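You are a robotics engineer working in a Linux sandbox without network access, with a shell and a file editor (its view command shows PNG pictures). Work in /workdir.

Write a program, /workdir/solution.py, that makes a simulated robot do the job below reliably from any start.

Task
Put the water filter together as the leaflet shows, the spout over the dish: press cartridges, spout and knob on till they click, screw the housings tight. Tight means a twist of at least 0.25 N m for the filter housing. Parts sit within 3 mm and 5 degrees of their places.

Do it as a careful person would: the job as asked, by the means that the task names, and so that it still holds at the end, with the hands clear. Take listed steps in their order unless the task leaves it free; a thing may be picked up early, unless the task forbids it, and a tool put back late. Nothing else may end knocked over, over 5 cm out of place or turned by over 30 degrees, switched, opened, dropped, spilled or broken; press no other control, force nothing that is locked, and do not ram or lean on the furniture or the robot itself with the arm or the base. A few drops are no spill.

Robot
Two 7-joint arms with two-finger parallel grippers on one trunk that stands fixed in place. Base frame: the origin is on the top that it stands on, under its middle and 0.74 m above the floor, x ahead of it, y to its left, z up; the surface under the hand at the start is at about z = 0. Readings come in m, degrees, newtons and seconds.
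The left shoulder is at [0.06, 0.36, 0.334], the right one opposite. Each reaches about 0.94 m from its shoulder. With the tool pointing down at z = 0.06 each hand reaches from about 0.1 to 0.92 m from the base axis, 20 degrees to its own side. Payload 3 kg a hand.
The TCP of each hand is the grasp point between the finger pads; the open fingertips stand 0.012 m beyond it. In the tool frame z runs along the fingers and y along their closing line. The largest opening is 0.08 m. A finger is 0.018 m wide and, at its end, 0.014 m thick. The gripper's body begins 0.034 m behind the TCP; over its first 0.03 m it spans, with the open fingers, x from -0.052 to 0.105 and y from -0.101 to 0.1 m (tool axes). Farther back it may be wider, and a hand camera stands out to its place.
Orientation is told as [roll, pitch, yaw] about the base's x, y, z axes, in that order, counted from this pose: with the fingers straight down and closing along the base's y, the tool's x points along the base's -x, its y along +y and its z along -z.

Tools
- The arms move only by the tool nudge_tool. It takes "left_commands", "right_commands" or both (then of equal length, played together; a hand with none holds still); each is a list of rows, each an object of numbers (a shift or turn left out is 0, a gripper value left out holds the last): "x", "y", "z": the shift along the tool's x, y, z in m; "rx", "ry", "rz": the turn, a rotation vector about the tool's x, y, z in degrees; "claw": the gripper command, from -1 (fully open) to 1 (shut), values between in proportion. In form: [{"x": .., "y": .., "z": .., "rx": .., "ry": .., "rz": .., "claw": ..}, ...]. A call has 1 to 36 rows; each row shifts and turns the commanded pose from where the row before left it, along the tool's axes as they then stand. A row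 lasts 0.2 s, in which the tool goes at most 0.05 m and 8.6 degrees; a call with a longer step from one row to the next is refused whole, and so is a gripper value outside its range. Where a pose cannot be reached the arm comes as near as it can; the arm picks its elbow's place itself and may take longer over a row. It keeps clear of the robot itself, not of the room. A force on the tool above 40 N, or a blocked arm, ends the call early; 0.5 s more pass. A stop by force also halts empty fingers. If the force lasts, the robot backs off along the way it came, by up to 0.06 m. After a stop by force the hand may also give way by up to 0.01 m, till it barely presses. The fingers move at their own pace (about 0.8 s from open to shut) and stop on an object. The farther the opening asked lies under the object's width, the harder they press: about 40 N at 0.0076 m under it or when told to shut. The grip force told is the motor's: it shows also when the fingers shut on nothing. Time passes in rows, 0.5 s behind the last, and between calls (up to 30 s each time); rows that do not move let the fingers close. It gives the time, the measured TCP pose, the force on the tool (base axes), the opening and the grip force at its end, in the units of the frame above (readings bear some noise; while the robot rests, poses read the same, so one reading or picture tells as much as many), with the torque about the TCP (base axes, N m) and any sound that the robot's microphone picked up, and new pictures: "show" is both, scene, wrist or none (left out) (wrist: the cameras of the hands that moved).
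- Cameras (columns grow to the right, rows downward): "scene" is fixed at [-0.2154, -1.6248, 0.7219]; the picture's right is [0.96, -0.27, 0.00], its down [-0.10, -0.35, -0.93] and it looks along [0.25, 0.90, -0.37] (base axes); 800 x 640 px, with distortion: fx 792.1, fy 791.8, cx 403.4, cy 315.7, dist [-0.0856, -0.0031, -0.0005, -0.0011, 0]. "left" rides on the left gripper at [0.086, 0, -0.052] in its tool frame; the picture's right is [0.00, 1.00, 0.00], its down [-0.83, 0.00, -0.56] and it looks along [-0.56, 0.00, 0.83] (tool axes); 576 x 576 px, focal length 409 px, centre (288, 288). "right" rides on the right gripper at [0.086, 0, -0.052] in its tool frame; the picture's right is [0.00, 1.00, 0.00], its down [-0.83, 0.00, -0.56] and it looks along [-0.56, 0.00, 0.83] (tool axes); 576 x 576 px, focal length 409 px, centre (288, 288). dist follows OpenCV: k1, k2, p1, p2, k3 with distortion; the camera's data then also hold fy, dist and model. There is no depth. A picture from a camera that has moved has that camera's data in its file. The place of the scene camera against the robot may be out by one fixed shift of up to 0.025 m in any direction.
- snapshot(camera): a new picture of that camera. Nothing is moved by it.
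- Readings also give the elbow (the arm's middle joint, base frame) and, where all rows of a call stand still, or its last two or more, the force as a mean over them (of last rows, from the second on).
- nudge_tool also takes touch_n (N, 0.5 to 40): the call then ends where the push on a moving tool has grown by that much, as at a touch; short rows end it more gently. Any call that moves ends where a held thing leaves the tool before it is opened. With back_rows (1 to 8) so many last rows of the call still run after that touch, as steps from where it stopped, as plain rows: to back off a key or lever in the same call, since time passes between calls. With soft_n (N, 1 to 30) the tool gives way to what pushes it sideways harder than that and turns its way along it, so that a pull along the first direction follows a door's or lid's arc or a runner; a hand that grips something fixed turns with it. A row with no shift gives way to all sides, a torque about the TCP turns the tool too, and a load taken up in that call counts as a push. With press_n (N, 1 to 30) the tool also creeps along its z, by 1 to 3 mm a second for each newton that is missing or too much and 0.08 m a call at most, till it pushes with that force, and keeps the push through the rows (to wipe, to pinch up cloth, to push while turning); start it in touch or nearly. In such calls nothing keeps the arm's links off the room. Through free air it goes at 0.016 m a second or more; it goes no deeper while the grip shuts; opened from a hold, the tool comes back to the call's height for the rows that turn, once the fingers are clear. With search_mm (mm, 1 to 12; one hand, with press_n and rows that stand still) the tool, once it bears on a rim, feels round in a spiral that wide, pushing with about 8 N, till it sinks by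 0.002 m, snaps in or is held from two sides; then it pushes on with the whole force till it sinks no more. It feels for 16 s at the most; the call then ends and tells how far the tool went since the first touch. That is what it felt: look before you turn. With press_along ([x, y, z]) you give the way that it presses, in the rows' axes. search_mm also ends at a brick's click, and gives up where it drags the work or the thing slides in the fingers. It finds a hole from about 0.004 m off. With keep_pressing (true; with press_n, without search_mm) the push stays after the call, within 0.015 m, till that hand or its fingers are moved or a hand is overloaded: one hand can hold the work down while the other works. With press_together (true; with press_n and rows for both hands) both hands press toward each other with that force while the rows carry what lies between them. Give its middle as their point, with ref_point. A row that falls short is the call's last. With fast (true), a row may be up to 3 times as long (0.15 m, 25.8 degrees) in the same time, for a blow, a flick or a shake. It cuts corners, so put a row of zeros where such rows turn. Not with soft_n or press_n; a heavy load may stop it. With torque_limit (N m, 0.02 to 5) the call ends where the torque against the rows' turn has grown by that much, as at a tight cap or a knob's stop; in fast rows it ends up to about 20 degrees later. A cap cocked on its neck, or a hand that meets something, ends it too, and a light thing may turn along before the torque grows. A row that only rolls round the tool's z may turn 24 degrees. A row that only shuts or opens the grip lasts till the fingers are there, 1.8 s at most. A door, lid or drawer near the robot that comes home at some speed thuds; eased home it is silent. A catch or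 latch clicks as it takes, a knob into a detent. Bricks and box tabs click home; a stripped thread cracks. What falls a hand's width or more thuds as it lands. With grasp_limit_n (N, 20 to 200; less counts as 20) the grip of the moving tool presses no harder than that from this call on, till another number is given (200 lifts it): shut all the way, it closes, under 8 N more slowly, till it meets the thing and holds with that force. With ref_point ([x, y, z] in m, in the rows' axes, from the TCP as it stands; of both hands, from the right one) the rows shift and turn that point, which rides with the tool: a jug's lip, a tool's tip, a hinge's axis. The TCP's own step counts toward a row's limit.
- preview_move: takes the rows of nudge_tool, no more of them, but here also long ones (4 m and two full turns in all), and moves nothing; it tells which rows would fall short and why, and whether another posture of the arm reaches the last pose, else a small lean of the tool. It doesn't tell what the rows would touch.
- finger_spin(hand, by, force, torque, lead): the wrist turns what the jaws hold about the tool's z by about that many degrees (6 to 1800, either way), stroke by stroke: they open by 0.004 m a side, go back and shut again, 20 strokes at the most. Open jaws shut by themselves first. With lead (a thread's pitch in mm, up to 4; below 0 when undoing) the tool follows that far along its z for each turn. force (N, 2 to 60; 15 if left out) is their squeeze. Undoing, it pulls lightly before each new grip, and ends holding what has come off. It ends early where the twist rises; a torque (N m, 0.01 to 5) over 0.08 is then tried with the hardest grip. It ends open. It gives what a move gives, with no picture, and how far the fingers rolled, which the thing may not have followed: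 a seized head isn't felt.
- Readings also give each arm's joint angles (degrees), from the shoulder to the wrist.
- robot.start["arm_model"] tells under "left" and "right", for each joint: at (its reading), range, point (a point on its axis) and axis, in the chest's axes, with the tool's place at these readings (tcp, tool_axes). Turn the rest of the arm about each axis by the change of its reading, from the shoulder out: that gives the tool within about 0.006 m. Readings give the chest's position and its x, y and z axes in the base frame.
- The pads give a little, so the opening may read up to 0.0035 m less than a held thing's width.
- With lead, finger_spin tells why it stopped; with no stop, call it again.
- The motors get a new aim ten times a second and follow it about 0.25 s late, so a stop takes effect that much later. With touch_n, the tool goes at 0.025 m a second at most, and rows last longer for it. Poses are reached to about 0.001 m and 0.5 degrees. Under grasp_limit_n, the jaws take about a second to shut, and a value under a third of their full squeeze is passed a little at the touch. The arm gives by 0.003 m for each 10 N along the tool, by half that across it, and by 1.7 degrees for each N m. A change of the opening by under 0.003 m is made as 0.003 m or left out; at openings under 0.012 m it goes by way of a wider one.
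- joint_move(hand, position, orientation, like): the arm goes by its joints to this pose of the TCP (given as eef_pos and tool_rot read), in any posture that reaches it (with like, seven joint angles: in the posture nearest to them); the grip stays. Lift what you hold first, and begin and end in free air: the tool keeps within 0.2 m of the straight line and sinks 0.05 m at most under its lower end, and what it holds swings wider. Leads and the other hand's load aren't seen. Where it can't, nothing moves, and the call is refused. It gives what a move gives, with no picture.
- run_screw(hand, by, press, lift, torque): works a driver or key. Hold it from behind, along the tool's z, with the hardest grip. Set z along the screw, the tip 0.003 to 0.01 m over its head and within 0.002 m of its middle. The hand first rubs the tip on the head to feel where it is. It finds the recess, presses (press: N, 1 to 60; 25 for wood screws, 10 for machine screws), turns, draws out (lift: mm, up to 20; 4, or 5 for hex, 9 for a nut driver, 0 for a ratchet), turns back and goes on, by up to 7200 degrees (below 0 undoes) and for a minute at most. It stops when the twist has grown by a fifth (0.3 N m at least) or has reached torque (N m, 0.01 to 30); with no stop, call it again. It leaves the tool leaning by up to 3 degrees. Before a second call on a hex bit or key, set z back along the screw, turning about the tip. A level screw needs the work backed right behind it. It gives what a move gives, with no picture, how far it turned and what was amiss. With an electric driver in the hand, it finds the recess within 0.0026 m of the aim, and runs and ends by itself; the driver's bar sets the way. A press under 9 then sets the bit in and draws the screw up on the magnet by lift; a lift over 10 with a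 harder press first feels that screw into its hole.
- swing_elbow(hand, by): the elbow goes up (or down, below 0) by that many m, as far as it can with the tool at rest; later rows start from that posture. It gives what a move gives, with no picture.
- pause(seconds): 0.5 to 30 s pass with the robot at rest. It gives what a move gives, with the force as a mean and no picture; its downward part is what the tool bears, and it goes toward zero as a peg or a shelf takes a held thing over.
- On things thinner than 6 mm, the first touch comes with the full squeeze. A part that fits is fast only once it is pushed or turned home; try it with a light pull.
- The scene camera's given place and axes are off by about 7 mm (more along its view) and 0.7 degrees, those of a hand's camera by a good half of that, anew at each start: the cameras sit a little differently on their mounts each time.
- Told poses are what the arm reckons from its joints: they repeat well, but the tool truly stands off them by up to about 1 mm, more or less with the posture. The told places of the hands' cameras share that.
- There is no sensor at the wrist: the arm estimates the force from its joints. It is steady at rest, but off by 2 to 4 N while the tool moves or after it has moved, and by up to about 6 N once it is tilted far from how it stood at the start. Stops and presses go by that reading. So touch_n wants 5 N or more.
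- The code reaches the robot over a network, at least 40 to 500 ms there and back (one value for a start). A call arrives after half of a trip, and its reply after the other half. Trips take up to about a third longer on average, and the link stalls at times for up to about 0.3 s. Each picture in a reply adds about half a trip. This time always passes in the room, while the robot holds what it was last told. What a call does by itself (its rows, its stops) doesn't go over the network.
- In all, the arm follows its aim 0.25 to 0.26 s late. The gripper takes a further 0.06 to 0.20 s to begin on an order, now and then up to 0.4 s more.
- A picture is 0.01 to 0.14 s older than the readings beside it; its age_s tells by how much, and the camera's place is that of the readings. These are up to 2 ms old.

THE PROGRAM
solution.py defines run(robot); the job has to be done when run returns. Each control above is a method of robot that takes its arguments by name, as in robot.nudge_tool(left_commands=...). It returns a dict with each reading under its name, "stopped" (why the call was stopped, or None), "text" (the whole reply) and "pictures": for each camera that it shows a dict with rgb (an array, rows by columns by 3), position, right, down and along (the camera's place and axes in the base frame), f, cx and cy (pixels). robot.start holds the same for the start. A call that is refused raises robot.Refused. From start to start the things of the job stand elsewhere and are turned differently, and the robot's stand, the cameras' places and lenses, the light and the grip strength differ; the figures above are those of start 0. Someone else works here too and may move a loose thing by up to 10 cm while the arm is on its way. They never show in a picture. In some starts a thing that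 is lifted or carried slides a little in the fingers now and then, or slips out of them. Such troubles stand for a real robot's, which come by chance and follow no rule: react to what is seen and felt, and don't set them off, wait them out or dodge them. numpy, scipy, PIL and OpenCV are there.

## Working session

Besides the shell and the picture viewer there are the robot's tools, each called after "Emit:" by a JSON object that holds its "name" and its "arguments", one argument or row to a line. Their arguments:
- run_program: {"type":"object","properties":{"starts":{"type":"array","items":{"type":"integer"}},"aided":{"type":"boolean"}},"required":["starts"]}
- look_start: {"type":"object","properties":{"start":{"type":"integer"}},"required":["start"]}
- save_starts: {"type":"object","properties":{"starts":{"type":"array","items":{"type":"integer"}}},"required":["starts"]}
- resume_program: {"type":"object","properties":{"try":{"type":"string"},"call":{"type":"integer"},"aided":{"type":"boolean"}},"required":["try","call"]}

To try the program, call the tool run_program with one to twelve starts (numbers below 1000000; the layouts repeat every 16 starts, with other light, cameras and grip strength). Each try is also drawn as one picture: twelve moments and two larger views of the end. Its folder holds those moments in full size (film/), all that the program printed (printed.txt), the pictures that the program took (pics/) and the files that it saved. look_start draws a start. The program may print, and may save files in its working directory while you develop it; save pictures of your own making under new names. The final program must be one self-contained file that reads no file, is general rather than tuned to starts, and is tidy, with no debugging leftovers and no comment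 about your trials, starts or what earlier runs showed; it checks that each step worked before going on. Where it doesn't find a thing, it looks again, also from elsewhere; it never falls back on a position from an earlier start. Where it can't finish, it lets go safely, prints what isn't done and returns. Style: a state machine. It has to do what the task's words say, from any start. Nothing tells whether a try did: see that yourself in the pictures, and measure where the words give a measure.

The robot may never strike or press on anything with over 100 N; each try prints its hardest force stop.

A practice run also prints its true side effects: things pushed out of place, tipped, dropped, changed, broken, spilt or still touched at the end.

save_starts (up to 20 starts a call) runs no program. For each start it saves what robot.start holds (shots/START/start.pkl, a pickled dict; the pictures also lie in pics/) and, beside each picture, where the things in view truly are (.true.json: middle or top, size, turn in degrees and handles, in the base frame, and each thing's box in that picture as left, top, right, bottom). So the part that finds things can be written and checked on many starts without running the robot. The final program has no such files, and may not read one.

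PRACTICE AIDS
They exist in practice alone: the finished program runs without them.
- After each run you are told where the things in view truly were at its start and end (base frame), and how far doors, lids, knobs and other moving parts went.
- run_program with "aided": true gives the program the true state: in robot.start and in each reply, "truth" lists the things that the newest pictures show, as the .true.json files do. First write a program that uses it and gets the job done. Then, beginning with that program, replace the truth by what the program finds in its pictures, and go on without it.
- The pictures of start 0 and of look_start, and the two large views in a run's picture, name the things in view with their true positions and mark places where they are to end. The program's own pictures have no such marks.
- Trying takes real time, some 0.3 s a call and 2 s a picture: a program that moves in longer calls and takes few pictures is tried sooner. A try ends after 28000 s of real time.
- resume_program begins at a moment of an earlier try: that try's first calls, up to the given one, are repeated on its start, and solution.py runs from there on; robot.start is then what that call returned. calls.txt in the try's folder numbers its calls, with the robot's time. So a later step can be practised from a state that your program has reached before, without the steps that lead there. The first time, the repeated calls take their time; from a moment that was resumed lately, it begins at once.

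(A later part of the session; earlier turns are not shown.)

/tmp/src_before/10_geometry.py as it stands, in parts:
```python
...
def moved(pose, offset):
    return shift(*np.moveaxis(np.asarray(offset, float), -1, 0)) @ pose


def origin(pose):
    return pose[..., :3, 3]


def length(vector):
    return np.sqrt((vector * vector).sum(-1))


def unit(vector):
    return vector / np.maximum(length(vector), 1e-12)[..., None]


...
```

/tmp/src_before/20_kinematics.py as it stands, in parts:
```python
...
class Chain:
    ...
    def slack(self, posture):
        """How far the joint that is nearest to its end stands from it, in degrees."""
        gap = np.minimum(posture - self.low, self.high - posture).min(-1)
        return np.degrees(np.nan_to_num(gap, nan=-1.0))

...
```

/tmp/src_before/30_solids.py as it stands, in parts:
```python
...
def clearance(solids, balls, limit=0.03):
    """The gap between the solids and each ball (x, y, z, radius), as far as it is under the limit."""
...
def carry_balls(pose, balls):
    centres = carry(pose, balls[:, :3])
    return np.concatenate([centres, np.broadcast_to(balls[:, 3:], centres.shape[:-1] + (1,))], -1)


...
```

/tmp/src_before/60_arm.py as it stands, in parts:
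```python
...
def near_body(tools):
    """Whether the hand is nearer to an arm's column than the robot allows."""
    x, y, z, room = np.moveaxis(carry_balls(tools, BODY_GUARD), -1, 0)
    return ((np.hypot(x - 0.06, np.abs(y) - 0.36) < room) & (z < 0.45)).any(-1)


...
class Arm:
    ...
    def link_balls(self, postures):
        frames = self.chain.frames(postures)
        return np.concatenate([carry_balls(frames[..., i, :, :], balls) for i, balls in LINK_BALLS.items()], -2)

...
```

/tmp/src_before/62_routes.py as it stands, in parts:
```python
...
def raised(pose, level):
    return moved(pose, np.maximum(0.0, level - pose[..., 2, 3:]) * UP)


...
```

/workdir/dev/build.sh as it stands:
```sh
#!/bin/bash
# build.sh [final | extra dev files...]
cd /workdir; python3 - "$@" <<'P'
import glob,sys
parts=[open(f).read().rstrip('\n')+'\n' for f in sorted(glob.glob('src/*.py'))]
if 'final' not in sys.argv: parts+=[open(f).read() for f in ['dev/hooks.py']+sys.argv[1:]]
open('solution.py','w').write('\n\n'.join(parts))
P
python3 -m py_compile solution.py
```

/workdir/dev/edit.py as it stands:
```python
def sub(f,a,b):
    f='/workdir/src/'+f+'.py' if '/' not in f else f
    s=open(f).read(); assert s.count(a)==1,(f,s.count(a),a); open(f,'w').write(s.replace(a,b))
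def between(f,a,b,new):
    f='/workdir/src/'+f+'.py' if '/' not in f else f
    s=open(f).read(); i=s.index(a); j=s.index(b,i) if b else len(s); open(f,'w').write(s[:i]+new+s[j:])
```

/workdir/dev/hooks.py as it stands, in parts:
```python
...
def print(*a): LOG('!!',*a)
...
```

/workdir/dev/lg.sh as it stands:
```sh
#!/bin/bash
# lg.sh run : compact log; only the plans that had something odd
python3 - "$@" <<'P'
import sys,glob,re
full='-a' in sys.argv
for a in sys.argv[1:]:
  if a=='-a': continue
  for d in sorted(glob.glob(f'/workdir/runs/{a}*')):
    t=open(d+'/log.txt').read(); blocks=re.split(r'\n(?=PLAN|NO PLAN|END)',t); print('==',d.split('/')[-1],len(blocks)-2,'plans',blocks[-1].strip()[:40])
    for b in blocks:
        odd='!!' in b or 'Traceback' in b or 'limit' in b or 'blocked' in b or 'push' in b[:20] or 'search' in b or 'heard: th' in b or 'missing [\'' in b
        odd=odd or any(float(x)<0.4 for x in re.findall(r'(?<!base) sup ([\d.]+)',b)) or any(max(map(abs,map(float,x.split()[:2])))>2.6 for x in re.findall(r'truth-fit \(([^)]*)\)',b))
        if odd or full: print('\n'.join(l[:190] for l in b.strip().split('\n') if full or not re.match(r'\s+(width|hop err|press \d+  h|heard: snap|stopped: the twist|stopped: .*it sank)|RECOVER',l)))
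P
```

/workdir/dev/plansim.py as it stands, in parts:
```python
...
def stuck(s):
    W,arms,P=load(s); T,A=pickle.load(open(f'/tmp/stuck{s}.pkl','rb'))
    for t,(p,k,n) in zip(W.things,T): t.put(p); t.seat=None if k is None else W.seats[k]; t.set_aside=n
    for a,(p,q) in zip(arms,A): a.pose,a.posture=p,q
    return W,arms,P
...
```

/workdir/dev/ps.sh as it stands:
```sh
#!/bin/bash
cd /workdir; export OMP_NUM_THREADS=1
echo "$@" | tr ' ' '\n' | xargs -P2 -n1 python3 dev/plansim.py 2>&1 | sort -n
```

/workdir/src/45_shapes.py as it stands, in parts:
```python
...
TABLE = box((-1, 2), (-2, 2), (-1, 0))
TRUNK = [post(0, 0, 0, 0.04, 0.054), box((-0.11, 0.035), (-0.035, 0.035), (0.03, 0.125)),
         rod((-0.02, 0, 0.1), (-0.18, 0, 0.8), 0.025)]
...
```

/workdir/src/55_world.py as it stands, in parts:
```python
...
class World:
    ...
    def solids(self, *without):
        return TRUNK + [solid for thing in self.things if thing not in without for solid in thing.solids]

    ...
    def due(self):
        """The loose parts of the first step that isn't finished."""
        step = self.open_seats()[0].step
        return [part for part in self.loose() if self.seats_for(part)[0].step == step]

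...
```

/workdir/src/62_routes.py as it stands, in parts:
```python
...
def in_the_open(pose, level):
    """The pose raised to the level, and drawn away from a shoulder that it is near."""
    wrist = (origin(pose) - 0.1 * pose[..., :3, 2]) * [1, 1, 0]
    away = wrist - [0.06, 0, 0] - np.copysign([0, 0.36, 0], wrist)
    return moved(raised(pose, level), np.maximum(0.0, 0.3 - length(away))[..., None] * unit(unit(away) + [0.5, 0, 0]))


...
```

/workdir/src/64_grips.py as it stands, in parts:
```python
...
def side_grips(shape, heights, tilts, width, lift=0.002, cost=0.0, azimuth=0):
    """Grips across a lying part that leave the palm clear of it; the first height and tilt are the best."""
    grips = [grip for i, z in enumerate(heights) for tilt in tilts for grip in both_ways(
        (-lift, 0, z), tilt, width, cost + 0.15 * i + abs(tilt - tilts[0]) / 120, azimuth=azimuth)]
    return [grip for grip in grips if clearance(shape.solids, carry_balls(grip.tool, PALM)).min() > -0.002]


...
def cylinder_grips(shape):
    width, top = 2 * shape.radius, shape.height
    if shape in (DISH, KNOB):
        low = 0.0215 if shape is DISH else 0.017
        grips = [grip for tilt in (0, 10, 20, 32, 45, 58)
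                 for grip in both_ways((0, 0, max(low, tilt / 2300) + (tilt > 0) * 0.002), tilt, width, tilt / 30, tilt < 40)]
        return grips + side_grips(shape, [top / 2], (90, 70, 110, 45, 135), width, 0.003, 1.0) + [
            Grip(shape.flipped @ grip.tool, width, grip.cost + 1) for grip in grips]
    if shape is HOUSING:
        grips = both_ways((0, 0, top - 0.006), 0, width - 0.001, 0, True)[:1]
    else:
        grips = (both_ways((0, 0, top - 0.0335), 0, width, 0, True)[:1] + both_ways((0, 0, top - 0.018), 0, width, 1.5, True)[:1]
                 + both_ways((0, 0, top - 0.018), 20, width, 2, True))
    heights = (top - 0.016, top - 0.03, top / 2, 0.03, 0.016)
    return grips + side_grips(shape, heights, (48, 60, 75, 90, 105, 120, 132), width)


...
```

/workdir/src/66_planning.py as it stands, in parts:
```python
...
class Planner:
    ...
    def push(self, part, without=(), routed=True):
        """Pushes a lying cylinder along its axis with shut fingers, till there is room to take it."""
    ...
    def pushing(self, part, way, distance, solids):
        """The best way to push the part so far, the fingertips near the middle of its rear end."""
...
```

```bash
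cd /workdir; cat > /tmp/t.py <<'P'
import sys; sys.path.insert(0,'/workdir/dev')
from plansim import *
W,arms,P=stuck(16); part=W.due()[0]
G=Planner.pushing.__globals__
_t=G['tightness']
names={id(s):'T%d'%i for i,s in enumerate(TRUNK)}; names[id(TABLE)]='table'; names[id(part.solids[0])]='part'
done=[0]
def t(balls,tools,solids,offsets):
    if len(tools)==132 and not done[0]:
        done[0]=1
        for T in tools:
            if T[1,2]<0.15: continue
            out={}
            for s in solids:
                g=min(clearance([s],carry_balls(o(T),balls)).min() for o in offsets)
                if g<0.0003: out[names.get(id(s),'?')]=round(float(g),3)
            print(T[:3,2].round(2),T[:3,0].round(1),origin(T).round(3),out,'NB'*int(near_body(T)))
    return _t(balls,tools,solids,offsets)
G['tightness']=t
P.push(part)
P
python3 /tmp/t.py | cut -c1-160
```

```text
[ 0.21  0.15 -0.97] [-1.   0.2 -0.2] [0.017 0.227 0.036] {'T3': -0.028, 'T4': -0.016, 'T5': -0.024, 'T8': -0.023} NB
[ 0.21  0.15 -0.97] [-0.1 -1.  -0.2] [0.011 0.228 0.036] {} NB
[ 0.21  0.15 -0.97] [ 1.  -0.2  0.2] [0.017 0.227 0.036] {'T3': -0.028, 'T4': -0.016, 'T5': -0.024, 'T8': -0.023} NB
[ 0.21  0.15 -0.97] [0.1 1.  0.2] [0.011 0.228 0.036] {'T3': -0.03, 'T4': -0.017, 'T8': -0.011} NB
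[ 0.04  0.26 -0.97] [-1.   0.2 -0. ] [0.018 0.226 0.036] {'T3': -0.026, 'T4': -0.014, 'T5': -0.022, 'T6': -0.015, 'T8': -0.015} NB
[ 0.04  0.26 -0.97] [-0.1 -1.  -0.3] [0.001 0.229 0.036] {'T6': -0.0} NB
[ 0.04  0.26 -0.97] [ 1.  -0.2  0. ] [0.018 0.226 0.036] {'T3': -0.026, 'T4': -0.014, 'T5': -0.022, 'T6': -0.015, 'T8': -0.015} NB
[ 0.04  0.26 -0.97] [0.1 1.  0.3] [0.001 0.229 0.036] {'T3': -0.025, 'T4': -0.012, 'T6': -0.0, 'T8': -0.004} NB
[-0.15  0.21 -0.97] [-1.   0.1  0.2] [0.015 0.227 0.036] {'T3': -0.032, 'T4': -0.019, 'T5': -0.035, 'T6': -0.027, 'T8': -0.021} NB
[-0.15  0.21 -0.97] [-0.2 -1.  -0.2] [-0.083  0.242  0.036] {'T8': -0.009} 
[-0.15  0.21 -0.97] [ 1.  -0.1 -0.2] [0.015 0.227 0.036] {'T3': -0.032, 'T4': -0.019, 'T5': -0.035, 'T6': -0.027, 'T8': -0.021, 'part': -0.0} NB
[-0.15  0.21 -0.97] [0.2 1.  0.2] [-0.083  0.242  0.036] {'T8': -0.011} 
[ 0.4   0.3  -0.87] [-0.9  0.2 -0.4] [0.015 0.226 0.035] {'T3': -0.01, 'T8': -0.017} NB
[ 0.4   0.3  -0.87] [-0.1 -0.9 -0.4] [0.01  0.226 0.035] {} 
[ 0.4   0.3  -0.87] [ 0.9 -0.2  0.4] [0.015 0.226 0.035] {'T3': -0.01, 'T8': -0.017} NB
[ 0.4   0.3  -0.87] [0.1 0.9 0.4] [0.01  0.226 0.035] {'T3': -0.007, 'T8': -0.002} NB
[ 0.08  0.49 -0.87] [-1.   0.2 -0. ] [0.018 0.224 0.035] {'T3': -0.005, 'T5': -0.011, 'T8': -0.001} NB
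[ 0.08  0.49 -0.87] [-0.1 -0.9 -0.5] [0.001 0.227 0.035] {} 
[ 0.08  0.49 -0.87] [ 1.  -0.2  0. ] [0.018 0.224 0.035] {'T3': -0.005, 'T5': -0.011, 'T8': -0.001} NB
[ 0.08  0.49 -0.87] [0.1 0.9 0.5] [0.001 0.227 0.035] {'T3': -0.001, 'T5': -0.004} NB
[-0.3   0.4  -0.87] [-0.9  0.1  0.4] [0.005 0.227 0.035] {'T3': -0.02, 'T4': -0.007, 'T5': -0.009, 'T6': -0.003, 'T8': -0.01} NB
[-0.3   0.4  -0.87] [-0.2 -0.9 -0.4] [-0.086  0.241  0.035] {'part': -0.009} 
[-0.3   0.4  -0.87] [ 0.9 -0.1 -0.4] [-0.107  0.244  0.035] {'T8': -0.017} 
[-0.3   0.4  -0.87] [0.2 0.9 0.4] [-0.086  0.241  0.035] {'T8': -0.002, 'part': -0.009} 
[ 0.57  0.42 -0.71] [-0.8  0.3 -0.5] [0.013 0.225 0.034] {'T8': -0.007, 'table': -0.001} NB
[ 0.57  0.42 -0.71] [ 0.  -0.9 -0.5] [0.009 0.225 0.034] {'table': -0.001} 
[ 0.57  0.42 -0.71] [ 0.8 -0.3  0.5] [0.013 0.225 0.034] {'T8': -0.007, 'table': -0.001} NB
[ 0.57  0.42 -0.71] [-0.   0.9  0.5] [0.009 0.225 0.034] {'T8': 0.0, 'table': -0.001} NB
[ 0.11  0.7  -0.71] [-1.   0.2 -0. ] [0.018 0.222 0.034] {'T2': -0.014, 'table': -0.015} NB
[ 0.11  0.7  -0.71] [-0.1 -0.7 -0.7] [0.001 0.225 0.034] {'T2': -0.02, 'table': -0.013} 
[ 0.11  0.7  -0.71] [ 1.  -0.2  0. ] [0.018 0.222 0.034] {'T2': -0.014, 'table': -0.015} NB
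[ 0.11  0.7  -0.71] [0.1 0.7 0.7] [0.001 0.225 0.034] {'T2': -0.02} 
[-0.42  0.57 -0.71] [-0.9 -0.   0.5] [-0.     0.227  0.034] {'T3': -0.006, 'T8': -0.006, 'table': -0.001, 'part': -0.007} NB
[-0.42  0.57 -0.71] [-0.3 -0.8 -0.5] [-0.108  0.243  0.034] {'table': -0.001} 
[-0.42  0.57 -0.71] [ 0.9  0.  -0.5] [-0.109  0.243  0.034] {'T8': -0.013, 'table': -0.001} 
[-0.42  0.57 -0.71] [0.3 0.8 0.5] [-0.108  0.243  0.034] {'T8': 0.0, 'table': -0.001} 
[ 0.7   0.51 -0.5 ] [-0.7  0.4 -0.6] [0.011 0.224 0.032] {'T8': -0.007, 'table': -0.023} NB
[ 0.7   0.51 -0.5 ] [ 0.1 -0.8 -0.6] [0.008 0.225 0.032] {'table': -0.023} 
[ 0.7   0.51 -0.5 ] [ 0.7 -0.4  0.6] [0.011 0.224 0.032] {'T8': -0.007, 'table': -0.023} NB
[ 0.7   0.51 -0.5 ] [-0.1  0.8  0.6] [0.008 0.225 0.032] {'T8': -0.004, 'table': -0.023} 
[ 0.13  0.86 -0.5 ] [-1.   0.2 -0. ] [0.017 0.221 0.032] {'T0': -0.008, 'T1': -0.038, 'T2': -0.054, 'table': -0.04} 
[ 0.13  0.86 -0.5 ] [-0.1 -0.5 -0.9] [0.001 0.224 0.032] {'T1': -0.038, 'T2': -0.064, 'table': -0.043} 
[ 0.13  0.86 -0.5 ] [ 1.  -0.2  0. ] [0.017 0.221 0.032] {'T0': -0.008, 'T1': -0.038, 'T2': -0.054, 'table': -0.04} 
[ 0.13  0.86 -0.5 ] [0.1 0.5 0.9] [0.001 0.224 0.032] {'T1': -0.038, 'T2': -0.064} 
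[-0.51  0.7  -0.5 ] [-0.8 -0.1  0.6] [-0.063  0.235  0.032] {'T1': -0.018, 'T8': -0.006, 'table': -0.023} NB
[-0.51  0.7  -0.5 ] [-0.4 -0.7 -0.6] [-0.108  0.242  0.032] {'T1': -0.017, 'table': -0.023} 
[-0.51  0.7  -0.5 ] [ 0.8  0.1 -0.6] [-0.107  0.242  0.032] {'T1': -0.017, 'T8': -0.007, 'table': -0.023} 
[-0.51  0.7  -0.5 ] [0.4 0.7 0.6] [-0.108  0.242  0.032] {'T1': -0.017, 'T8': -0.004, 'table': -0.023} 
```

```bash
cd /workdir; cat > /tmp/e.py <<'P'
import sys; sys.path.insert(0,'/workdir/dev')
from edit import *
sub('62_routes','''    """The pose raised to the level, and drawn away from a shoulder that it is near."""''','''    """The pose raised to the level, and drawn away from a shoulder that it is near and from the trunk."""''')
sub('62_routes','''    return moved(raised(pose, level), np.maximum(0.0, 0.3 - length(away))[..., None] * unit(unit(away) + [0.5, 0, 0]))''',
'''    aside = np.maximum(0.0, 0.3 - length(away))[..., None] * unit(unit(away) + [0.5, 0, 0])
    forward = np.maximum(0.0, 0.18 - length(wrist + aside))[..., None] * [1, 0, 0]
    return moved(raised(pose, level), aside + 2 * forward)''')
P
python3 /tmp/e.py; bash dev/ps.sh 0 4 | cut -c1-300
```

```text
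0 30s/3 19 Lse^! Lse! Rse>aside Rse! Rsp>aside Rbl>aside Lbl| Lbl! Lwh>aside Lwh| Rwh! Rgr^>aside Rgr| Rgr! Rho| Rho! Lho| Lho! STUCK housing
4 19s/2 23 Rse! Rse! Lse! Lgr~| Rgr! Lho>aside Lbl| Lbl! Rwh>aside Rwh^| Rwh! Rho| Rho! Lho^| Lho! Lho>aside Lho| Lho! Ldi! Lsp>aside Lsp| Lsp! Lkn!
```

```bash
cd /workdir; cat > /tmp/t.py <<'P'
import sys; sys.path.insert(0,'/workdir/dev')
from plansim import *
W,arms,P=stuck(16); part=W.due()[0]
G=Planner.pushing.__globals__
names={id(s):'T%d'%i for i,s in enumerate(TRUNK)}; names[id(TABLE)]='table'; names[id(part.solids[0])]='part'
_f=G['follow_clear']
def worst(solids,B):
    out={}
    for s in solids:
        g=clearance([s],B)
        if g.min()<0: out[names.get(id(s),'?')]=(round(float(g.min()),3),)+tuple(int(x) for x in np.unravel_index(g.argmin(),g.shape))
    return out
def fc(arm,posture,paths,balls,solids,margins,wanted=-1.0):
    q,c=_f(arm,posture,paths,balls,solids,margins,wanted)
    for k in ([0,1,2] if len(paths)==8 else [-1]):
        print('  fc',paths.shape[:2],'slack',arm.chain.slack(q[k]).min().round(),'nb',near_body(paths[k]).sum(),'hand',worst(solids,carry_balls(paths[k],balls)),'link',worst(solids,arm.link_balls(np.nan_to_num(q[k]))))
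    return q,c
G['follow_clear']=fc
P.push(part)
P
python3 /tmp/t.py | cut -c1-260
```

```text
  fc (5, 64) slack 25.0 nb 0 hand {'T6': (-0.01, 56, 51)} link {'T1': (-0.018, 61, 7), 'T2': (-0.057, 61, 4)}
  fc (5, 64) slack -211.0 nb 0 hand {'T6': (-0.01, 56, 51)} link {'T1': (-0.008, 61, 8), 'T2': (-0.05, 52, 5)}
  fc (1, 10) slack 46.0 nb 0 hand {} link {}
  fc (8, 16) slack 33.0 nb 0 hand {'T6': (-0.014, 8, 51)} link {'T2': (-0.029, 1, 7)}
  fc (8, 16) slack 34.0 nb 0 hand {'T6': (-0.014, 8, 51)} link {'T2': (-0.043, 1, 6)}
  fc (8, 16) slack 30.0 nb 0 hand {'T6': (-0.014, 8, 51)} link {'T2': (-0.06, 2, 5)}
```

```bash
cd /workdir; cat > /tmp/e.py <<'P'
import sys; sys.path.insert(0,'/workdir/dev')
from edit import *
sub('64_grips','''    return grips + side_grips(shape, heights, (48, 60, 75, 90, 105, 120, 132), width)''',
'''    by_the_ends = [grip for z, tilts in ((top - 0.008, (40, 30)), (0.008, (140, 150)))
                   for grip in side_grips(shape, [z], tilts, width, 0.004, 2.0)]
    return grips + side_grips(shape, heights, (48, 60, 75, 90, 105, 120, 132), width) + by_the_ends''')
P
python3 /tmp/e.py; python3 dev/why.py 0; python3 dev/plansim.py 0 -v | tail -9 | cut -c1-250
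```

```text
0 housing [0.083 0.218 0.028] [-0.99  0.15 -0.  ] overlap 0.0000
   left 16 8/140 f4.2 pinf  | 8/150 f3.7 pinf 
   right 16 8/140 f3.5 pinf  | 8/150 f3.6 pinf 
Lho| grip [-0.002  0.     0.082] tilt 60 cost 0.1 open 0.078 to [0.41 0.22 0.  ] route 1.4 2.4 top 0.24 q [ -53.   47.   45. -106.  -32.   75.  191.]
Lho! grip [0.    0.    0.092] tilt 0 cost 0.0 open 0.077 to [ 0.37 -0.07  0.04] route 1.3 1.0 top 0.33 q [ -80.   10.   26. -132.   -7.  141.   56.]
Lho>aside grip [-0.004  0.     0.008] tilt 150 cost 2.4 open 0.078 to [0.4  0.22 0.03] route 1.2 0.8 top 0.16 q [ -50.   48.   37. -109.  -32.   82.   10.]
Rho| grip [-0.002  0.     0.082] tilt 60 cost 0.1 open 0.078 to [0.35 0.22 0.  ] route 1.5 1.1 top 0.33 q [   8.   59.   47.  -94.   21.  121. -119.]
Rho! grip [0.    0.    0.092] tilt 0 cost 0.0 open 0.077 to [ 0.37 -0.15  0.04] route 0.7 1.0 top 0.33 q [  16.  -15.   20. -160.    9.  146. -107.]
Rdi! grip [0.    0.    0.024] tilt 32 cost 1.1 open 0.078 to [ 0.34 -0.22  0.02] route 0.6 1.0 top 0.24 q [ -24.    5.   35. -157.   35.  137.   26.]
Rsp! grip [-0.002  0.     0.125] tilt 0 cost 0.0 open 0.030 to [ 0.39 -0.22  0.03] route 0.8 0.8 top 0.19 q [ -13.  -25.   39. -161.   24.  138.    5.]
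Lkn! grip [0.    0.    0.019] tilt 10 cost 0.3 open 0.051 to [ 0.38 -0.28  0.03] route 2.8 1.5 top 0.24 q [-61.  54.  -3. -68.   2. 112. 176.]
0 21s/2 24 Lse^! Lse! Rse>aside Rse! Rsp>aside Rbl>aside Lbl| Lbl! Lwh>aside Lwh| Rwh! Rgr^>aside Rgr| Rgr! Rho| Rho! Lho| Lho! Lho>aside Rho| Rho! Rdi! Rsp! Lkn!
```

```bash
cd /workdir; dev/build.sh
```

```text
(no output)
```

Emit:
{"name": "run_program", "arguments": {
  "starts": [1,2,4,9],
  "aided": true
}}

```text
start 1: the program ran to its end; ended at 1143 s after 477 calls; force stops 1, the hardest at 40 N; side effects: none; picture: runs/023_start1/film.png
truly, at the start (base frame, m): seal ring middle [0.292, 0.124, 0.004], turned 83.0 degrees; seal ring middle [0.157, 0.012, 0.004], turned -34.0 degrees; drip dish middle [0.188, -0.243, 0.01], turned -17.0 degrees; sediment cartridge middle [0.362, 0.441, 0.017], turned -44.0 degrees; filter housing middle [0.54, 0.433, 0.028], turned 37.0 degrees; carbon cartridge middle [0.532, 0.186, 0.017], turned 49.0 degrees; filter housing middle [0.231, 0.337, 0.028], turned -122.0 degrees; mineral cartridge middle [0.513, 0.118, 0.017], turned -173.0 degrees; filter housing middle [0.407, 0.317, 0.028], turned 147.0 degrees; spout middle [0.441, -0.259, 0.016], turned 103.0 degrees; tap knob middle [0.274, 0.018, 0.013], turned 118.0 degrees; leaflet middle [0.669, 0.04, 0.133], turned -90.0 degrees
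truly, at the end (base frame, m): seal ring middle [0.417, 0.085, 0.034], turned 86.0 degrees; seal ring middle [0.417, 0.17, 0.034], turned -2.0 degrees; seal ring middle [0.418, 0.0, 0.034], turned -35.0 degrees; drip dish middle [0.389, -0.073, 0.032], turned -92.0 degrees; filter housing middle [0.418, 0.0, 0.087], turned -135.0 degrees; filter housing middle [0.418, 0.085, 0.087], turned 179.0 degrees; filter housing middle [0.418, 0.17, 0.087], turned -123.0 degrees; spout middle [0.421, -0.073, 0.105], turned -88.0 degrees; tap knob middle [0.43, -0.128, 0.043], turned 118.0 degrees
setbacks 2 open 0

start 2: the program ran to its end; ended at 1518 s after 600 calls; force stops 0; side effects: none; picture: runs/023_start2/film.png
truly, at the start (base frame, m): seal ring middle [0.295, 0.059, 0.004], turned -179.0 degrees; seal ring middle [0.207, 0.16, 0.004], turned -176.0 degrees; seal ring middle [0.285, -0.042, 0.004], turned 69.0 degrees; drip dish middle [0.227, -0.223, 0.01], turned 39.0 degrees; sediment cartridge middle [0.393, 0.419, 0.017], turned -68.0 degrees; filter housing middle [0.344, 0.264, 0.028], turned 43.0 degrees; carbon cartridge middle [0.492, 0.195, 0.017], turned 86.0 degrees; filter housing middle [0.192, 0.27, 0.028], turned 107.0 degrees; mineral cartridge middle [0.499, 0.04, 0.017], turned 158.0 degrees; filter housing middle [0.596, 0.344, 0.028], turned 89.0 degrees; spout middle [0.36, -0.396, 0.009], turned 144.0 degrees; tap knob middle [0.594, -0.237, 0.013], turned -81.0 degrees; leaflet middle [0.659, 0.042, 0.133], turned -88.0 degrees; spout rest middle [0.406, -0.293, 0.014], turned -91.0 degrees
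truly, at the end (base frame, m): seal ring middle [0.418, 0.085, 0.034], turned -177.0 degrees; seal ring middle [0.417, 0.171, 0.034], turned -179.0 degrees; seal ring middle [0.417, 0.0, 0.034], turned 70.0 degrees; drip dish middle [0.39, -0.073, 0.032], turned 175.0 degrees; filter housing middle [0.418, 0.0, 0.087], turned -122.0 degrees; filter housing middle [0.418, 0.085, 0.087], turned -123.0 degrees; filter housing middle [0.418, 0.17, 0.087], turned -175.0 degrees; spout middle [0.36, -0.396, 0.009], turned 144.0 degrees; tap knob middle [0.594, -0.237, 0.013], turned -81.0 degrees
setbacks 6 open 3

start 4: the program ran to its end; ended at 1355 s after 656 calls; force stops 0; side effects: none; picture: runs/023_start4/film.png
truly, at the start (base frame, m): seal ring middle [0.455, 0.068, 0.004], turned 106.0 degrees; seal ring middle [0.185, 0.001, 0.004], turned -14.0 degrees; seal ring middle [0.076, -0.098, 0.004], turned -83.0 degrees; drip dish middle [0.197, -0.262, 0.01], turned -144.0 degrees; sediment cartridge middle [0.055, 0.145, 0.017], turned 159.0 degrees; filter housing middle [0.509, 0.282, 0.028], turned -11.0 degrees; carbon cartridge middle [0.368, 0.273, 0.017], turned 86.0 degrees; filter housing middle [0.242, 0.378, 0.028], turned -42.0 degrees; mineral cartridge middle [0.215, 0.109, 0.017], turned -16.0 degrees; filter housing middle [0.254, 0.257, 0.028], turned 151.0 degrees; spout middle [0.071, -0.201, 0.009], turned -19.0 degrees; tap knob middle [0.259, -0.062, 0.013], turned 118.0 degrees; leaflet middle [0.621, -0.026, 0.133], turned -88.0 degrees; spout rest middle [0.35, -0.3, 0.014], turned -90.0 degrees
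truly, at the end (base frame, m): seal ring middle [0.367, 0.036, 0.034], turned 109.0 degrees; seal ring middle [0.368, -0.049, 0.034], turned -17.0 degrees; seal ring middle [0.367, 0.12, 0.034], turned -86.0 degrees; drip dish middle [0.338, -0.122, 0.032], turned 95.0 degrees; filter housing middle [0.368, 0.035, 0.087], turned 140.0 degrees; filter housing middle [0.368, -0.05, 0.087], turned -175.0 degrees; filter housing middle [0.368, 0.12, 0.087], turned 132.0 degrees; spout middle [0.071, -0.201, 0.009], turned -19.0 degrees; tap knob middle [0.259, -0.062, 0.013], turned 118.0 degrees
setbacks 21 open 2

start 9: the program ran to its end; ended at 1253 s after 546 calls; force stops 0; side effects: none; picture: runs/023_start9/film.png
truly, at the start (base frame, m): seal ring middle [0.5, 0.154, 0.004], turned 32.0 degrees; seal ring middle [0.249, 0.15, 0.004], turned 155.0 degrees; seal ring middle [0.498, -0.078, 0.004], turned 168.0 degrees; drip dish middle [0.302, -0.37, 0.01], turned -4.0 degrees; sediment cartridge middle [0.282, 0.008, 0.017], turned -120.0 degrees; filter housing middle [0.361, 0.161, 0.028], turned -171.0 degrees; carbon cartridge middle [0.326, 0.351, 0.017], turned -114.0 degrees; filter housing middle [0.498, 0.305, 0.028], turned 169.0 degrees; mineral cartridge middle [0.167, 0.103, 0.017], turned 147.0 degrees; spout middle [0.512, -0.007, 0.014], turned 77.0 degrees; tap knob middle [0.44, -0.448, 0.013], turned 105.0 degrees; leaflet middle [0.669, -0.06, 0.133], turned -90.0 degrees; spout rest middle [0.4, -0.35, 0.014], turned -90.0 degrees
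truly, at the end (base frame, m): seal ring middle [0.418, 0.071, 0.034], turned 28.0 degrees; seal ring middle [0.419, -0.015, 0.034], turned 154.0 degrees; seal ring middle [0.417, -0.1, 0.034], turned 169.0 degrees; drip dish middle [0.389, -0.172, 0.032], turned -94.0 degrees; filter housing middle [0.418, -0.015, 0.087], turned 156.0 degrees; filter housing middle [0.418, 0.07, 0.087], turned -119.0 degrees; filter housing middle [0.418, -0.1, 0.087], turned 127.0 degrees; spout middle [0.421, -0.172, 0.105], turned -91.0 degrees; tap knob middle [0.43, -0.228, 0.043], turned -135.0 degrees
setbacks 3 open 0
```

```bash
cd /workdir; bash dev/lg.sh 023_start1 023_start2 023_start9
```

```text
== 023_start1 24 plans END clock 1143 real 1045
PLAN 125s left seal ring at [0.292 0.124 0.004] grip z16 tilt 0 -> seat
   v21 appro d(0.3 -0.6 0.0) turn 0 sup 0.98 truth-fit (-0.3 0.8 -0.0)
   v22 fit seal  d(-0.7 0.3 -0.6) rot[0 0 0] sup 0.98 truth-fit (-0.1 0.3 -0.3)
   feel off (0.5 -0.3 1.0)
   v23 check d(0.5 0.1 10.9) turn 10 sup 0.97 truth-fit (-0.7 -0.0 -0.9)
!! Setback: the seal ring isn't on its seat
PLAN 237s left white cartridge at [0.363 0.441 0.017] grip z42 tilt 60 -> up
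   v32 appro d(0.0 0.0 0.0) turn 0 sup 0.00 truth-fit (16.2 66.1 -0.1)
!! Setback: the white cartridge isn't where it was
   (v33 in approach)
LOOK_AGAIN
PLAN 330s left white cartridge at [0.39  0.489 0.043] grip z52 tilt 0 -> seat
   v40 appro d(0.3 -0.3 0.0) turn 0 sup 0.68 truth-fit (-1.0 0.6 0.5)
   v41 fit white d(0.5 0.3 -1.0) rot[0 0 0] sup 0.91 truth-fit (-0.6 0.1 -0.5)
   feel off (0.1 0.2 13.3)
   stopped: stopped in row 5 (left hand): the force on the tool passed its limit at 40 N (the readings are from after the stop); the commanded pose is now the measured one
PLAN 1014s right spout at [ 0.443 -0.261  0.014] grip z90 tilt 90 -> up
   v76 appro d(-0.9 0.7 -0.0) turn 0 sup 0.57 truth-fit (-1.5 1.0 1.8)
   v77 fit spout d(2.0 1.0 -5.9) rot[ 1 -5  1] sup 0.51 truth-fit (-2.2 3.4 0.0)
   feel off (0.4 -0.3 6.0)
   v78 check d(-7.7 4.9 -0.0) turn 0 sup 0.78 truth-fit (1.5 -1.0 -0.2)
PLAN 1056s right spout at [ 0.466 -0.302  0.075] grip z125 tilt 0 -> seat
   v79 appro d(3.4 5.1 -0.0) turn 0 sup 0.48 truth-fit (-1.9 -6.1 -0.2)
PLAN 1066s right spout at [ 0.469 -0.297  0.075] grip z125 tilt 0 -> seat
   v80 appro d(0.8 0.1 0.0) turn 0 sup 0.55 truth-fit (-2.7 -6.2 -0.2)
   v81 fit spout d(5.3 -1.1 -6.5) rot[0 1 0] sup 0.62 truth-fit (-1.2 0.1 -7.3)
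   feel off (0.6 -0.4 10.2)
PLAN 1096s right knob at [0.273 0.018 0.013] grip z19 tilt 10 -> seat
   v82 appro d(0.3 0.1 0.0) turn 0 sup 0.82 truth-fit (0.2 0.2 -0.0)
   v83 fit knob d(-1.1 0.1 1.0) rot[ 0 -1  0] sup 0.66 truth-fit (0.2 -1.1 0.2)
   feel off (0.5 0.8 10.0)
   press 10 {'search_mm': 4} h 1.7 the right tool went since the first touch: [-0.0009, 0.0003, 0.0003]
LEAVE
== 023_start2 27 plans END clock 1518 real 1295
PLAN 247s push left black cartridge at [0.492 0.196 0.017] [ 0.015  0.19  -0.   ] [-0.17  0.2  -0.97]
   v30 appro d(0.6 -0.9 -0.0) turn 0 sup 0.66 truth-fit (-0.6 0.4 -0.1)
   feel off (-0.3 0.4 0.9)
LOOK_AGAIN
PLAN 310s push left green cartridge at [0.499 0.04  0.017] [ 0.    -0.211 -0.   ] [ 0.  0. -1.]
   v34 appro d(0.3 -0.7 -0.0) turn 0 sup 0.66 truth-fit (-0.1 0.3 -0.1)
   orient green 0.00
   feel off (0.1 194.3 -0.4)
LOOK_AGAIN
PLAN 354s push left green cartridge at [0.498 0.026 0.017] [ 0.    -0.211 -0.   ] [ 0.  0. -1.]
   v38 appro d(0.0 -0.6 -0.0) turn 0 sup 0.68 truth-fit (0.4 0.7 -0.1)
   orient green 0.00
   feel off (-0.7 201.8 -0.5)
LOOK_AGAIN
PLAN 391s push left green cartridge at [0.497 0.016 0.017] [ 0.    -0.191 -0.   ] [ 0.  0. -1.]
   v42 appro d(0.3 -0.6 -0.0) turn 0 sup 0.68 truth-fit (-0.0 0.7 -0.1)
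   orient green 0.00
   feel off (-0.4 0.3 -0.4)
LOOK_AGAIN
PLAN 539s left white cartridge at [0.393 0.419 0.017] grip z69 tilt 60 -> up
   v51 appro d(0.3 0.0 0.0) turn 0 sup 0.83 truth-fit (-0.1 -0.1 -0.1)
   v52 fit white d(-1.0 -0.8 -0.9) rot[0 1 0] sup 0.25 truth-fit (-0.7 0.0 1.1)
   feel off (0.5 -0.1 5.7)
   v53 check d(1.6 0.7 -0.0) turn 0 sup 0.84 truth-fit (-1.6 -0.1 0.5)
PLAN 1214s left dish at [ 0.227 -0.224  0.01 ] grip z24 tilt 10 -> seat
   v82 appro d(0.1 0.9 0.0) turn 0 sup 0.34 truth-fit (0.3 -0.1 -0.0)
   v83 fit dish d(0.0 -0.6 -0.6) rot[0 1 0] sup 0.86 truth-fit (-0.4 0.5 -1.1)
   feel off (0.3 0.3 2.6)
   v84 check d(3.2 1.5 -1.4) turn 1 sup 0.92 truth-fit (-2.1 -0.9 1.4)
!! Setback: the dish isn't on its seat
PLAN 1251s left dish at [ 0.392 -0.07   0.031] grip z24 tilt 10 -> seat
   v85 appro d(-2.6 -4.8 -0.0) turn 0 sup 0.37 truth-fit (0.5 3.9 1.4)
   v86 fit dish d(3.7 -0.7 -3.0) rot[0 0 0] sup 0.77 truth-fit (0.9 0.5 -2.1)
   v86 fit base d(0.0 -0.7 0.5) rot[0 0 0] sup 0.85 
   feel off (0.1 -0.8 4.1)
   v87 check d(-3.8 4.2 -2.6) turn 4 sup 0.51 truth-fit (4.8 -5.6 2.6)
!! Setback: the dish isn't on its seat
NO PLAN
!! Setback: there is no way to the dish
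   (v88 in choose)
SURVEY
   orient dish 0.00
SURVEYED ['white', 'black', 'green'] missing [] base (409.9 30.4 -0.0) ['(-3.7 -3.0 0.3)', '(-5.0 0.4 1.2)']
NO PLAN
!! Setback: there is no way to the dish
   (v103 in choose)
SURVEY
   orient dish 0.00
SURVEYED ['white', 'black', 'green'] missing [] base (409.9 30.4 -0.0) ['(-3.7 -3.0 0.3)', '(-5.0 0.4 1.2)']
NO PLAN
!! Setback: there is no way to the dish
   (v118 in choose)
SURVEY
   orient dish 0.00
SURVEYED ['white', 'black', 'green'] missing [] base (409.9 30.4 -0.0) ['(-3.7 -3.0 0.3)', '(-5.0 0.4 1.2)']
NO PLAN
!! Setback: there is no way to the dish
   (v133 in choose)
LEAVE
!! Not done: a dish isn't fitted.
!! Not done: a spout isn't fitted.
!! Not done: a knob isn't fitted.
== 023_start9 25 plans END clock 1253 real 1132
PLAN 187s right spout at [ 0.513 -0.008  0.013] grip z142 tilt 90 -> lie
   v27 appro d(2.0 -1.5 0.0) turn 4 sup 0.79 truth-fit (-3.2 2.1 0.9)
   stopped: stopped in row 3 (right hand): the held thing left the tool; the commanded pose is now the measured one
!! Setback: stopped in row 3 (right hand): the held thing left the tool; the commanded pose is now the measured one
   (v28 in grasp)
LOOK_AGAIN
PLAN 245s left spout at [ 0.522 -0.012  0.008] grip z142 tilt 90 -> lie
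   v35 appro d(3.2 1.6 0.0) turn 3 sup 0.89 truth-fit (-3.8 -1.1 1.7)
   v36 fit spout d(3.4 1.5 -3.4) rot[0 1 0] sup 1.00 truth-fit (1.2 1.0 -2.6)
   feel off (0.2 -0.4 9.1)
   v37 check d(3.8 4.5 0.0) turn 2 sup 0.75 truth-fit (-2.3 -3.9 0.7)
PLAN 534s left housing at [0.499 0.306 0.028] grip z82 tilt 48 -> up
   v56 appro d(-0.0 -0.1 0.0) turn 0 sup 0.94 truth-fit (-1.4 -0.6 -0.2)
   v57 fit housi d(-0.1 -0.8 1.7) rot[0 1 0] sup 0.79 truth-fit (-0.3 -1.6 1.1)
   feel off (-0.1 -0.4 5.9)
   v58 check d(0.6 -0.3 -0.0) turn 0 sup 0.84 truth-fit (-0.6 -3.0 0.0)
PLAN 1024s right dish at [ 0.302 -0.369  0.01 ] grip z24 tilt 32 -> seat
   v77 appro d(0.6 -1.2 0.0) turn 0 sup 0.35 truth-fit (-1.0 0.7 0.0)
   v78 fit dish d(4.6 0.0 -2.4) rot[ 0 -6  0] sup 0.71 truth-fit (0.4 -0.7 -4.2)
   feel off (0.1 -0.6 8.1)
   press 10 {'search_mm': 4} h 4.2 the right tool went since the first touch: [-0.0011, 0.0024, -0.0016]
!! Setback: the dish doesn't go onto its seat
   (v79 in fit)
   v80 fit dish d(-3.5 0.1 2.4) rot[0 1 0] sup 0.61 truth-fit (0.3 0.6 0.4)
   feel off (0.3 -0.1 6.7)
   v81 check d(0.5 -0.0 -0.0) turn 0 sup 0.57 truth-fit (0.5 -0.2 0.0)
PLAN 1078s right dish at [ 0.571 -0.39   0.01 ] grip z24 tilt 10 -> seat
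   v82 appro d(-0.6 -0.3 -0.0) turn 0 sup 0.34 truth-fit (1.1 0.1 0.0)
   v83 fit dish d(-0.6 -0.3 0.6) rot[ 0 -6  0] sup 0.65 truth-fit (0.7 0.9 1.0)
   v83 fit base d(-0.7 -0.6 0.1) rot[0 0 0] sup 0.95 
   feel off (-0.2 -0.5 4.2)
   v84 check d(-0.8 -0.6 -0.0) turn 0 sup 0.56 truth-fit (0.2 0.3 -0.0)
PLAN 1105s left spout at [0.593 0.443 0.008] grip z90 tilt 80 -> up
   v85 appro d(-2.9 -2.3 0.0) turn 2 sup 0.59 truth-fit (0.7 -1.7 0.7)
   v86 fit spout d(-2.8 0.2 -2.9) rot[-1 -2  0] sup 0.74 truth-fit (0.5 -0.4 2.4)
   feel off (-0.2 0.7 4.4)
   stopped: stopped in row 5 (left hand): the arm was blocked (forearm on something outside); the commanded pose is now the measured one
!! Setback: stopped in row 5 (left hand): the arm was blocked (forearm on something outside); the commanded pose is now the measured one
   (v87 in set_down)
LOOK_AGAIN
PLAN 1203s right knob at [ 0.441 -0.448  0.013] grip z19 tilt 10 -> seat
   v93 appro d(-0.5 -1.1 -0.0) turn 0 sup 0.89 truth-fit (-0.0 0.8 -0.0)
   v94 fit knob d(-0.5 -0.3 -0.8) rot[ 0 -1  0] sup 0.72 truth-fit (0.0 -0.7 0.4)
   feel off (-0.0 0.5 13.6)
   press 10 {'search_mm': 4} h 0.4 the right tool went since the first touch: [-0.0004, -0.0008, -0.0113]
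LEAVE
```

```bash
cd /workdir; bash dev/lg.sh 023_start4 | cut -c1-260 | head -70
```

```text
== 023_start4 39 plans END clock 1355 real 1194
PLAN 204s left green cartridge at [0.215 0.109 0.017] grip z55 tilt 75 -> up
   v30 appro d(-0.3 0.2 -0.0) turn 0 sup 0.81 truth-fit (0.8 -0.0 -0.1)
!! Setback: it found no way there; nothing moved
   (v31 in carry)
   v32 fit green d(-1.8 0.3 0.3) rot[ 0 -1  0] sup 0.72 truth-fit (0.1 -0.5 1.8)
   feel off (-0.4 0.5 4.2)
   v33 check d(0.8 1.4 -0.0) turn 0 sup 0.69 truth-fit (-1.8 -1.4 0.5)
PLAN 325s left black cartridge at [0.367 0.273 0.017] grip z30 tilt 60 -> up
   v39 appro d(-0.7 2.4 -0.0) turn 0 sup 0.05 truth-fit (68.3 -49.8 -0.1)
!! Setback: the black cartridge isn't where it was
   (v40 in approach)
LOOK_AGAIN
!! Setback: it found no way there; nothing moved
   (v43 in look_again)
SURVEY
   orient housi 0.62
SURVEYED ['white', 'black', 'green'] missing [] base (359.5 -19.9 -0.0) ['(-0.3 0.3 -0.0)', '(-1.4 1.2 8.3)']
PLAN 533s right white cartridge at [0.191 0.062 0.017] grip z55 tilt 75 -> up
   preview 1 of 9 right hand would fall short: row 9 (row 9: the arm would meet the robot's body; short by 0.039 m and 0.0 degrees; another posture of the arm reaches the last pose)
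!! Setback: the way is out of reach
   (v66 in approach)
PLAN 546s right white cartridge at [0.191 0.062 0.017] grip z55 tilt 75 -> up
   preview 2 of 9 right hand would fall short: row 9 (row 9: the arm would meet the robot's body; short by 0.038 m and 0.0 degrees; another posture of the arm reaches the last pose)
!! Setback: the way is out of reach
   (v67 in approach)
PLAN 554s right white cartridge at [0.191 0.062 0.017] grip z55 tilt 75 -> up
   preview 3 of 9 right hand would fall short: row 9 (row 9: the arm would meet the robot's body; short by 0.038 m and 0.0 degrees; another posture of the arm reaches the last pose)
!! Setback: the way is out of reach
   (v68 in approach)
PLAN 1152s left spout at [ 0.071 -0.201  0.008] grip z20 tilt 110 -> lie
   preview 4 of 16 left hand would fall short: row 15, 16 (row 15: the arm would meet the robot's body; short by 0.017 m and 0.0 degrees; another posture of the arm reaches the last pose)
!! Setback: the way is out of reach
   (v98 in approach)
PLAN 1158s left spout at [ 0.071 -0.201  0.008] grip z20 tilt 110 -> lie
   preview 5 of 11 left hand would fall short: row 9, 10, 11 (row 9: the arm would meet the robot's body; short by 0.009 m and 0.0 degrees; another posture of the arm reaches the last pose)
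!! Setback: the way is out of reach
   (v99 in approach)
PLAN 1171s left spout at [ 0.071 -0.201  0.008] grip z20 tilt 110 -> lie
   preview 6 of 14 left hand would fall short: row 13, 14 (row 13: the arm would meet the robot's body; short by 0.032 m and 0.0 degrees; another posture of the arm reaches the last pose)
!! Setback: the way is out of reach
   (v100 in approach)
PLAN 1176s left spout at [ 0.071 -0.201  0.008] grip z20 tilt 110 -> lie
   preview 7 of 14 left hand would fall short: row 13, 14 (row 13: the arm would meet the robot's body; short by 0.032 m and 0.0 degrees; another posture of the arm reaches the last pose)
!! Setback: the way is out of reach
   (v101 in approach)
NO PLAN
!! Setback: there is no way to the spout
   (v102 in choose)
SURVEY
SURVEYED ['white', 'black', 'green'] missing [] base (359.5 -19.9 -0.0) ['(-0.3 0.3 -0.0)', '(-1.4 1.2 8.3)']
PLAN 1237s left spout at [ 0.07  -0.201  0.008] grip z20 tilt 110 -> lie
   preview 8 of 25 left hand would fall short: row 24, 25 (row 24: the arm would meet the robot's body; short by 0.025 m and 0.0 degrees; another posture of the arm reaches the last pose)
!! Setback: the way is out of reach
   (v117 in approach)
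PLAN 1256s left spout at [ 0.07  -0.201  0.008] grip z20 tilt 110 -> lie
   preview 9 of 25 left hand would fall short: row 24, 25 (row 24: the arm would meet the robot's body; short by 0.042 m and 0.0 degrees; another posture of the arm reaches the last pose)
!! Setback: the way is out of reach
   (v118 in approach)
PLAN 1261s left spout at [ 0.07  -0.201  0.008] grip z20 tilt 110 -> lie
   preview 10 of 25 left hand would fall short: row 24, 25 (row 24: the arm would meet the robot's body; short by 0.025 m and 0.0 degrees; another posture of the arm reaches the last pose)
!! Setback: the way is out of reach
   (v119 in approach)
PLAN 1265s left spout at [ 0.07  -0.201  0.008] grip z20 tilt 110 -> lie
   preview 11 of 25 left hand would fall short: row 24, 25 (row 24: the arm would meet the robot's body; short by 0.042 m and 0.0 degrees; another posture of the arm reaches the last pose)
!! Setback: the way is out of reach
   (v120 in approach)
PLAN 1270s left spout at [ 0.07  -0.201  0.008] grip z20 tilt 110 -> lie
   preview 12 of 25 left hand would fall short: row 24, 25 (row 24: the arm would meet the robot's body; short by 0.025 m and 0.0 degrees; another posture of the arm reaches the last pose)
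!! Setback: the way is out of reach
```

```bash
cd /workdir; cat dev/rv.py; python3 dev/rv.py 023_start2 82 83 84 85 86 87
```

```text
import sys; sys.path.insert(0,'/workdir/dev')
from lib import *
import pickle
def rundir(r): return glob.glob(f'/workdir/runs/{r}*')[0]
def getview(r,n):
    d=pickle.load(open(rundir(r)+'/view%03d.pkl'%n,'rb')); p=dict(d['pic']); p['rgb']=cv2.imdecode(p['rgb'],cv2.IMREAD_COLOR)
    c=Camera(); c.error=d['error']; c.calibrated=True; v=View(p,c,d['tool'],d['width']); v.d=d
    W=World()
    for t,P,k in zip(W.things,d['things'],d['seats']): t.put(P); t.seat=None if k is None else W.seats[k]
    part=None if d['part'] is None else W.things[d['part']]
    if d['hold'] is not None: part.put(d['tool']@invert(d['hold']))
    return v,W,part
def getplanner(r,n):
    v,W,part=getview(r,n)
    class R: start=pickle.load(open(rundir(r)+'/start.pkl','rb'))
    arms=[Arm(R,h) for h in('left','right')]
    for a,(p,q) in zip(arms,v.d['arms']): a.pose,a.posture=p,q
    return v,W,part,arms,Planner(W,arms)
def dots(v,shape,pose,solids,im,col=(0,255,255)):
    for q in visible_outline(v,shape,pose,solids)[1]: cv2.circle(im,tuple(np.round(q*16).astype(int)),12,col,-1,cv2.LINE_AA,4)
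if __name__=='__main__':
    ims=[]
    for a in sys.argv[2:]:
        r,n=a.split(':') if ':' in a else (sys.argv[1],a); v,W,part=getview(r,int(n)); im=v.rgb[...,::-1].copy()
        if part is not None and part.pose is not None: dots(v,part.shape,part.pose,W.solids(part),im)
        im=cv2.flip(im,-1) if 0 else im; cv2.putText(im,n+' '+v.d['state'],(5,20),0,0.7,(0,0,255),2); ims.append(im)
    tile(ims,3 if len(ims)!=4 else 2)
```

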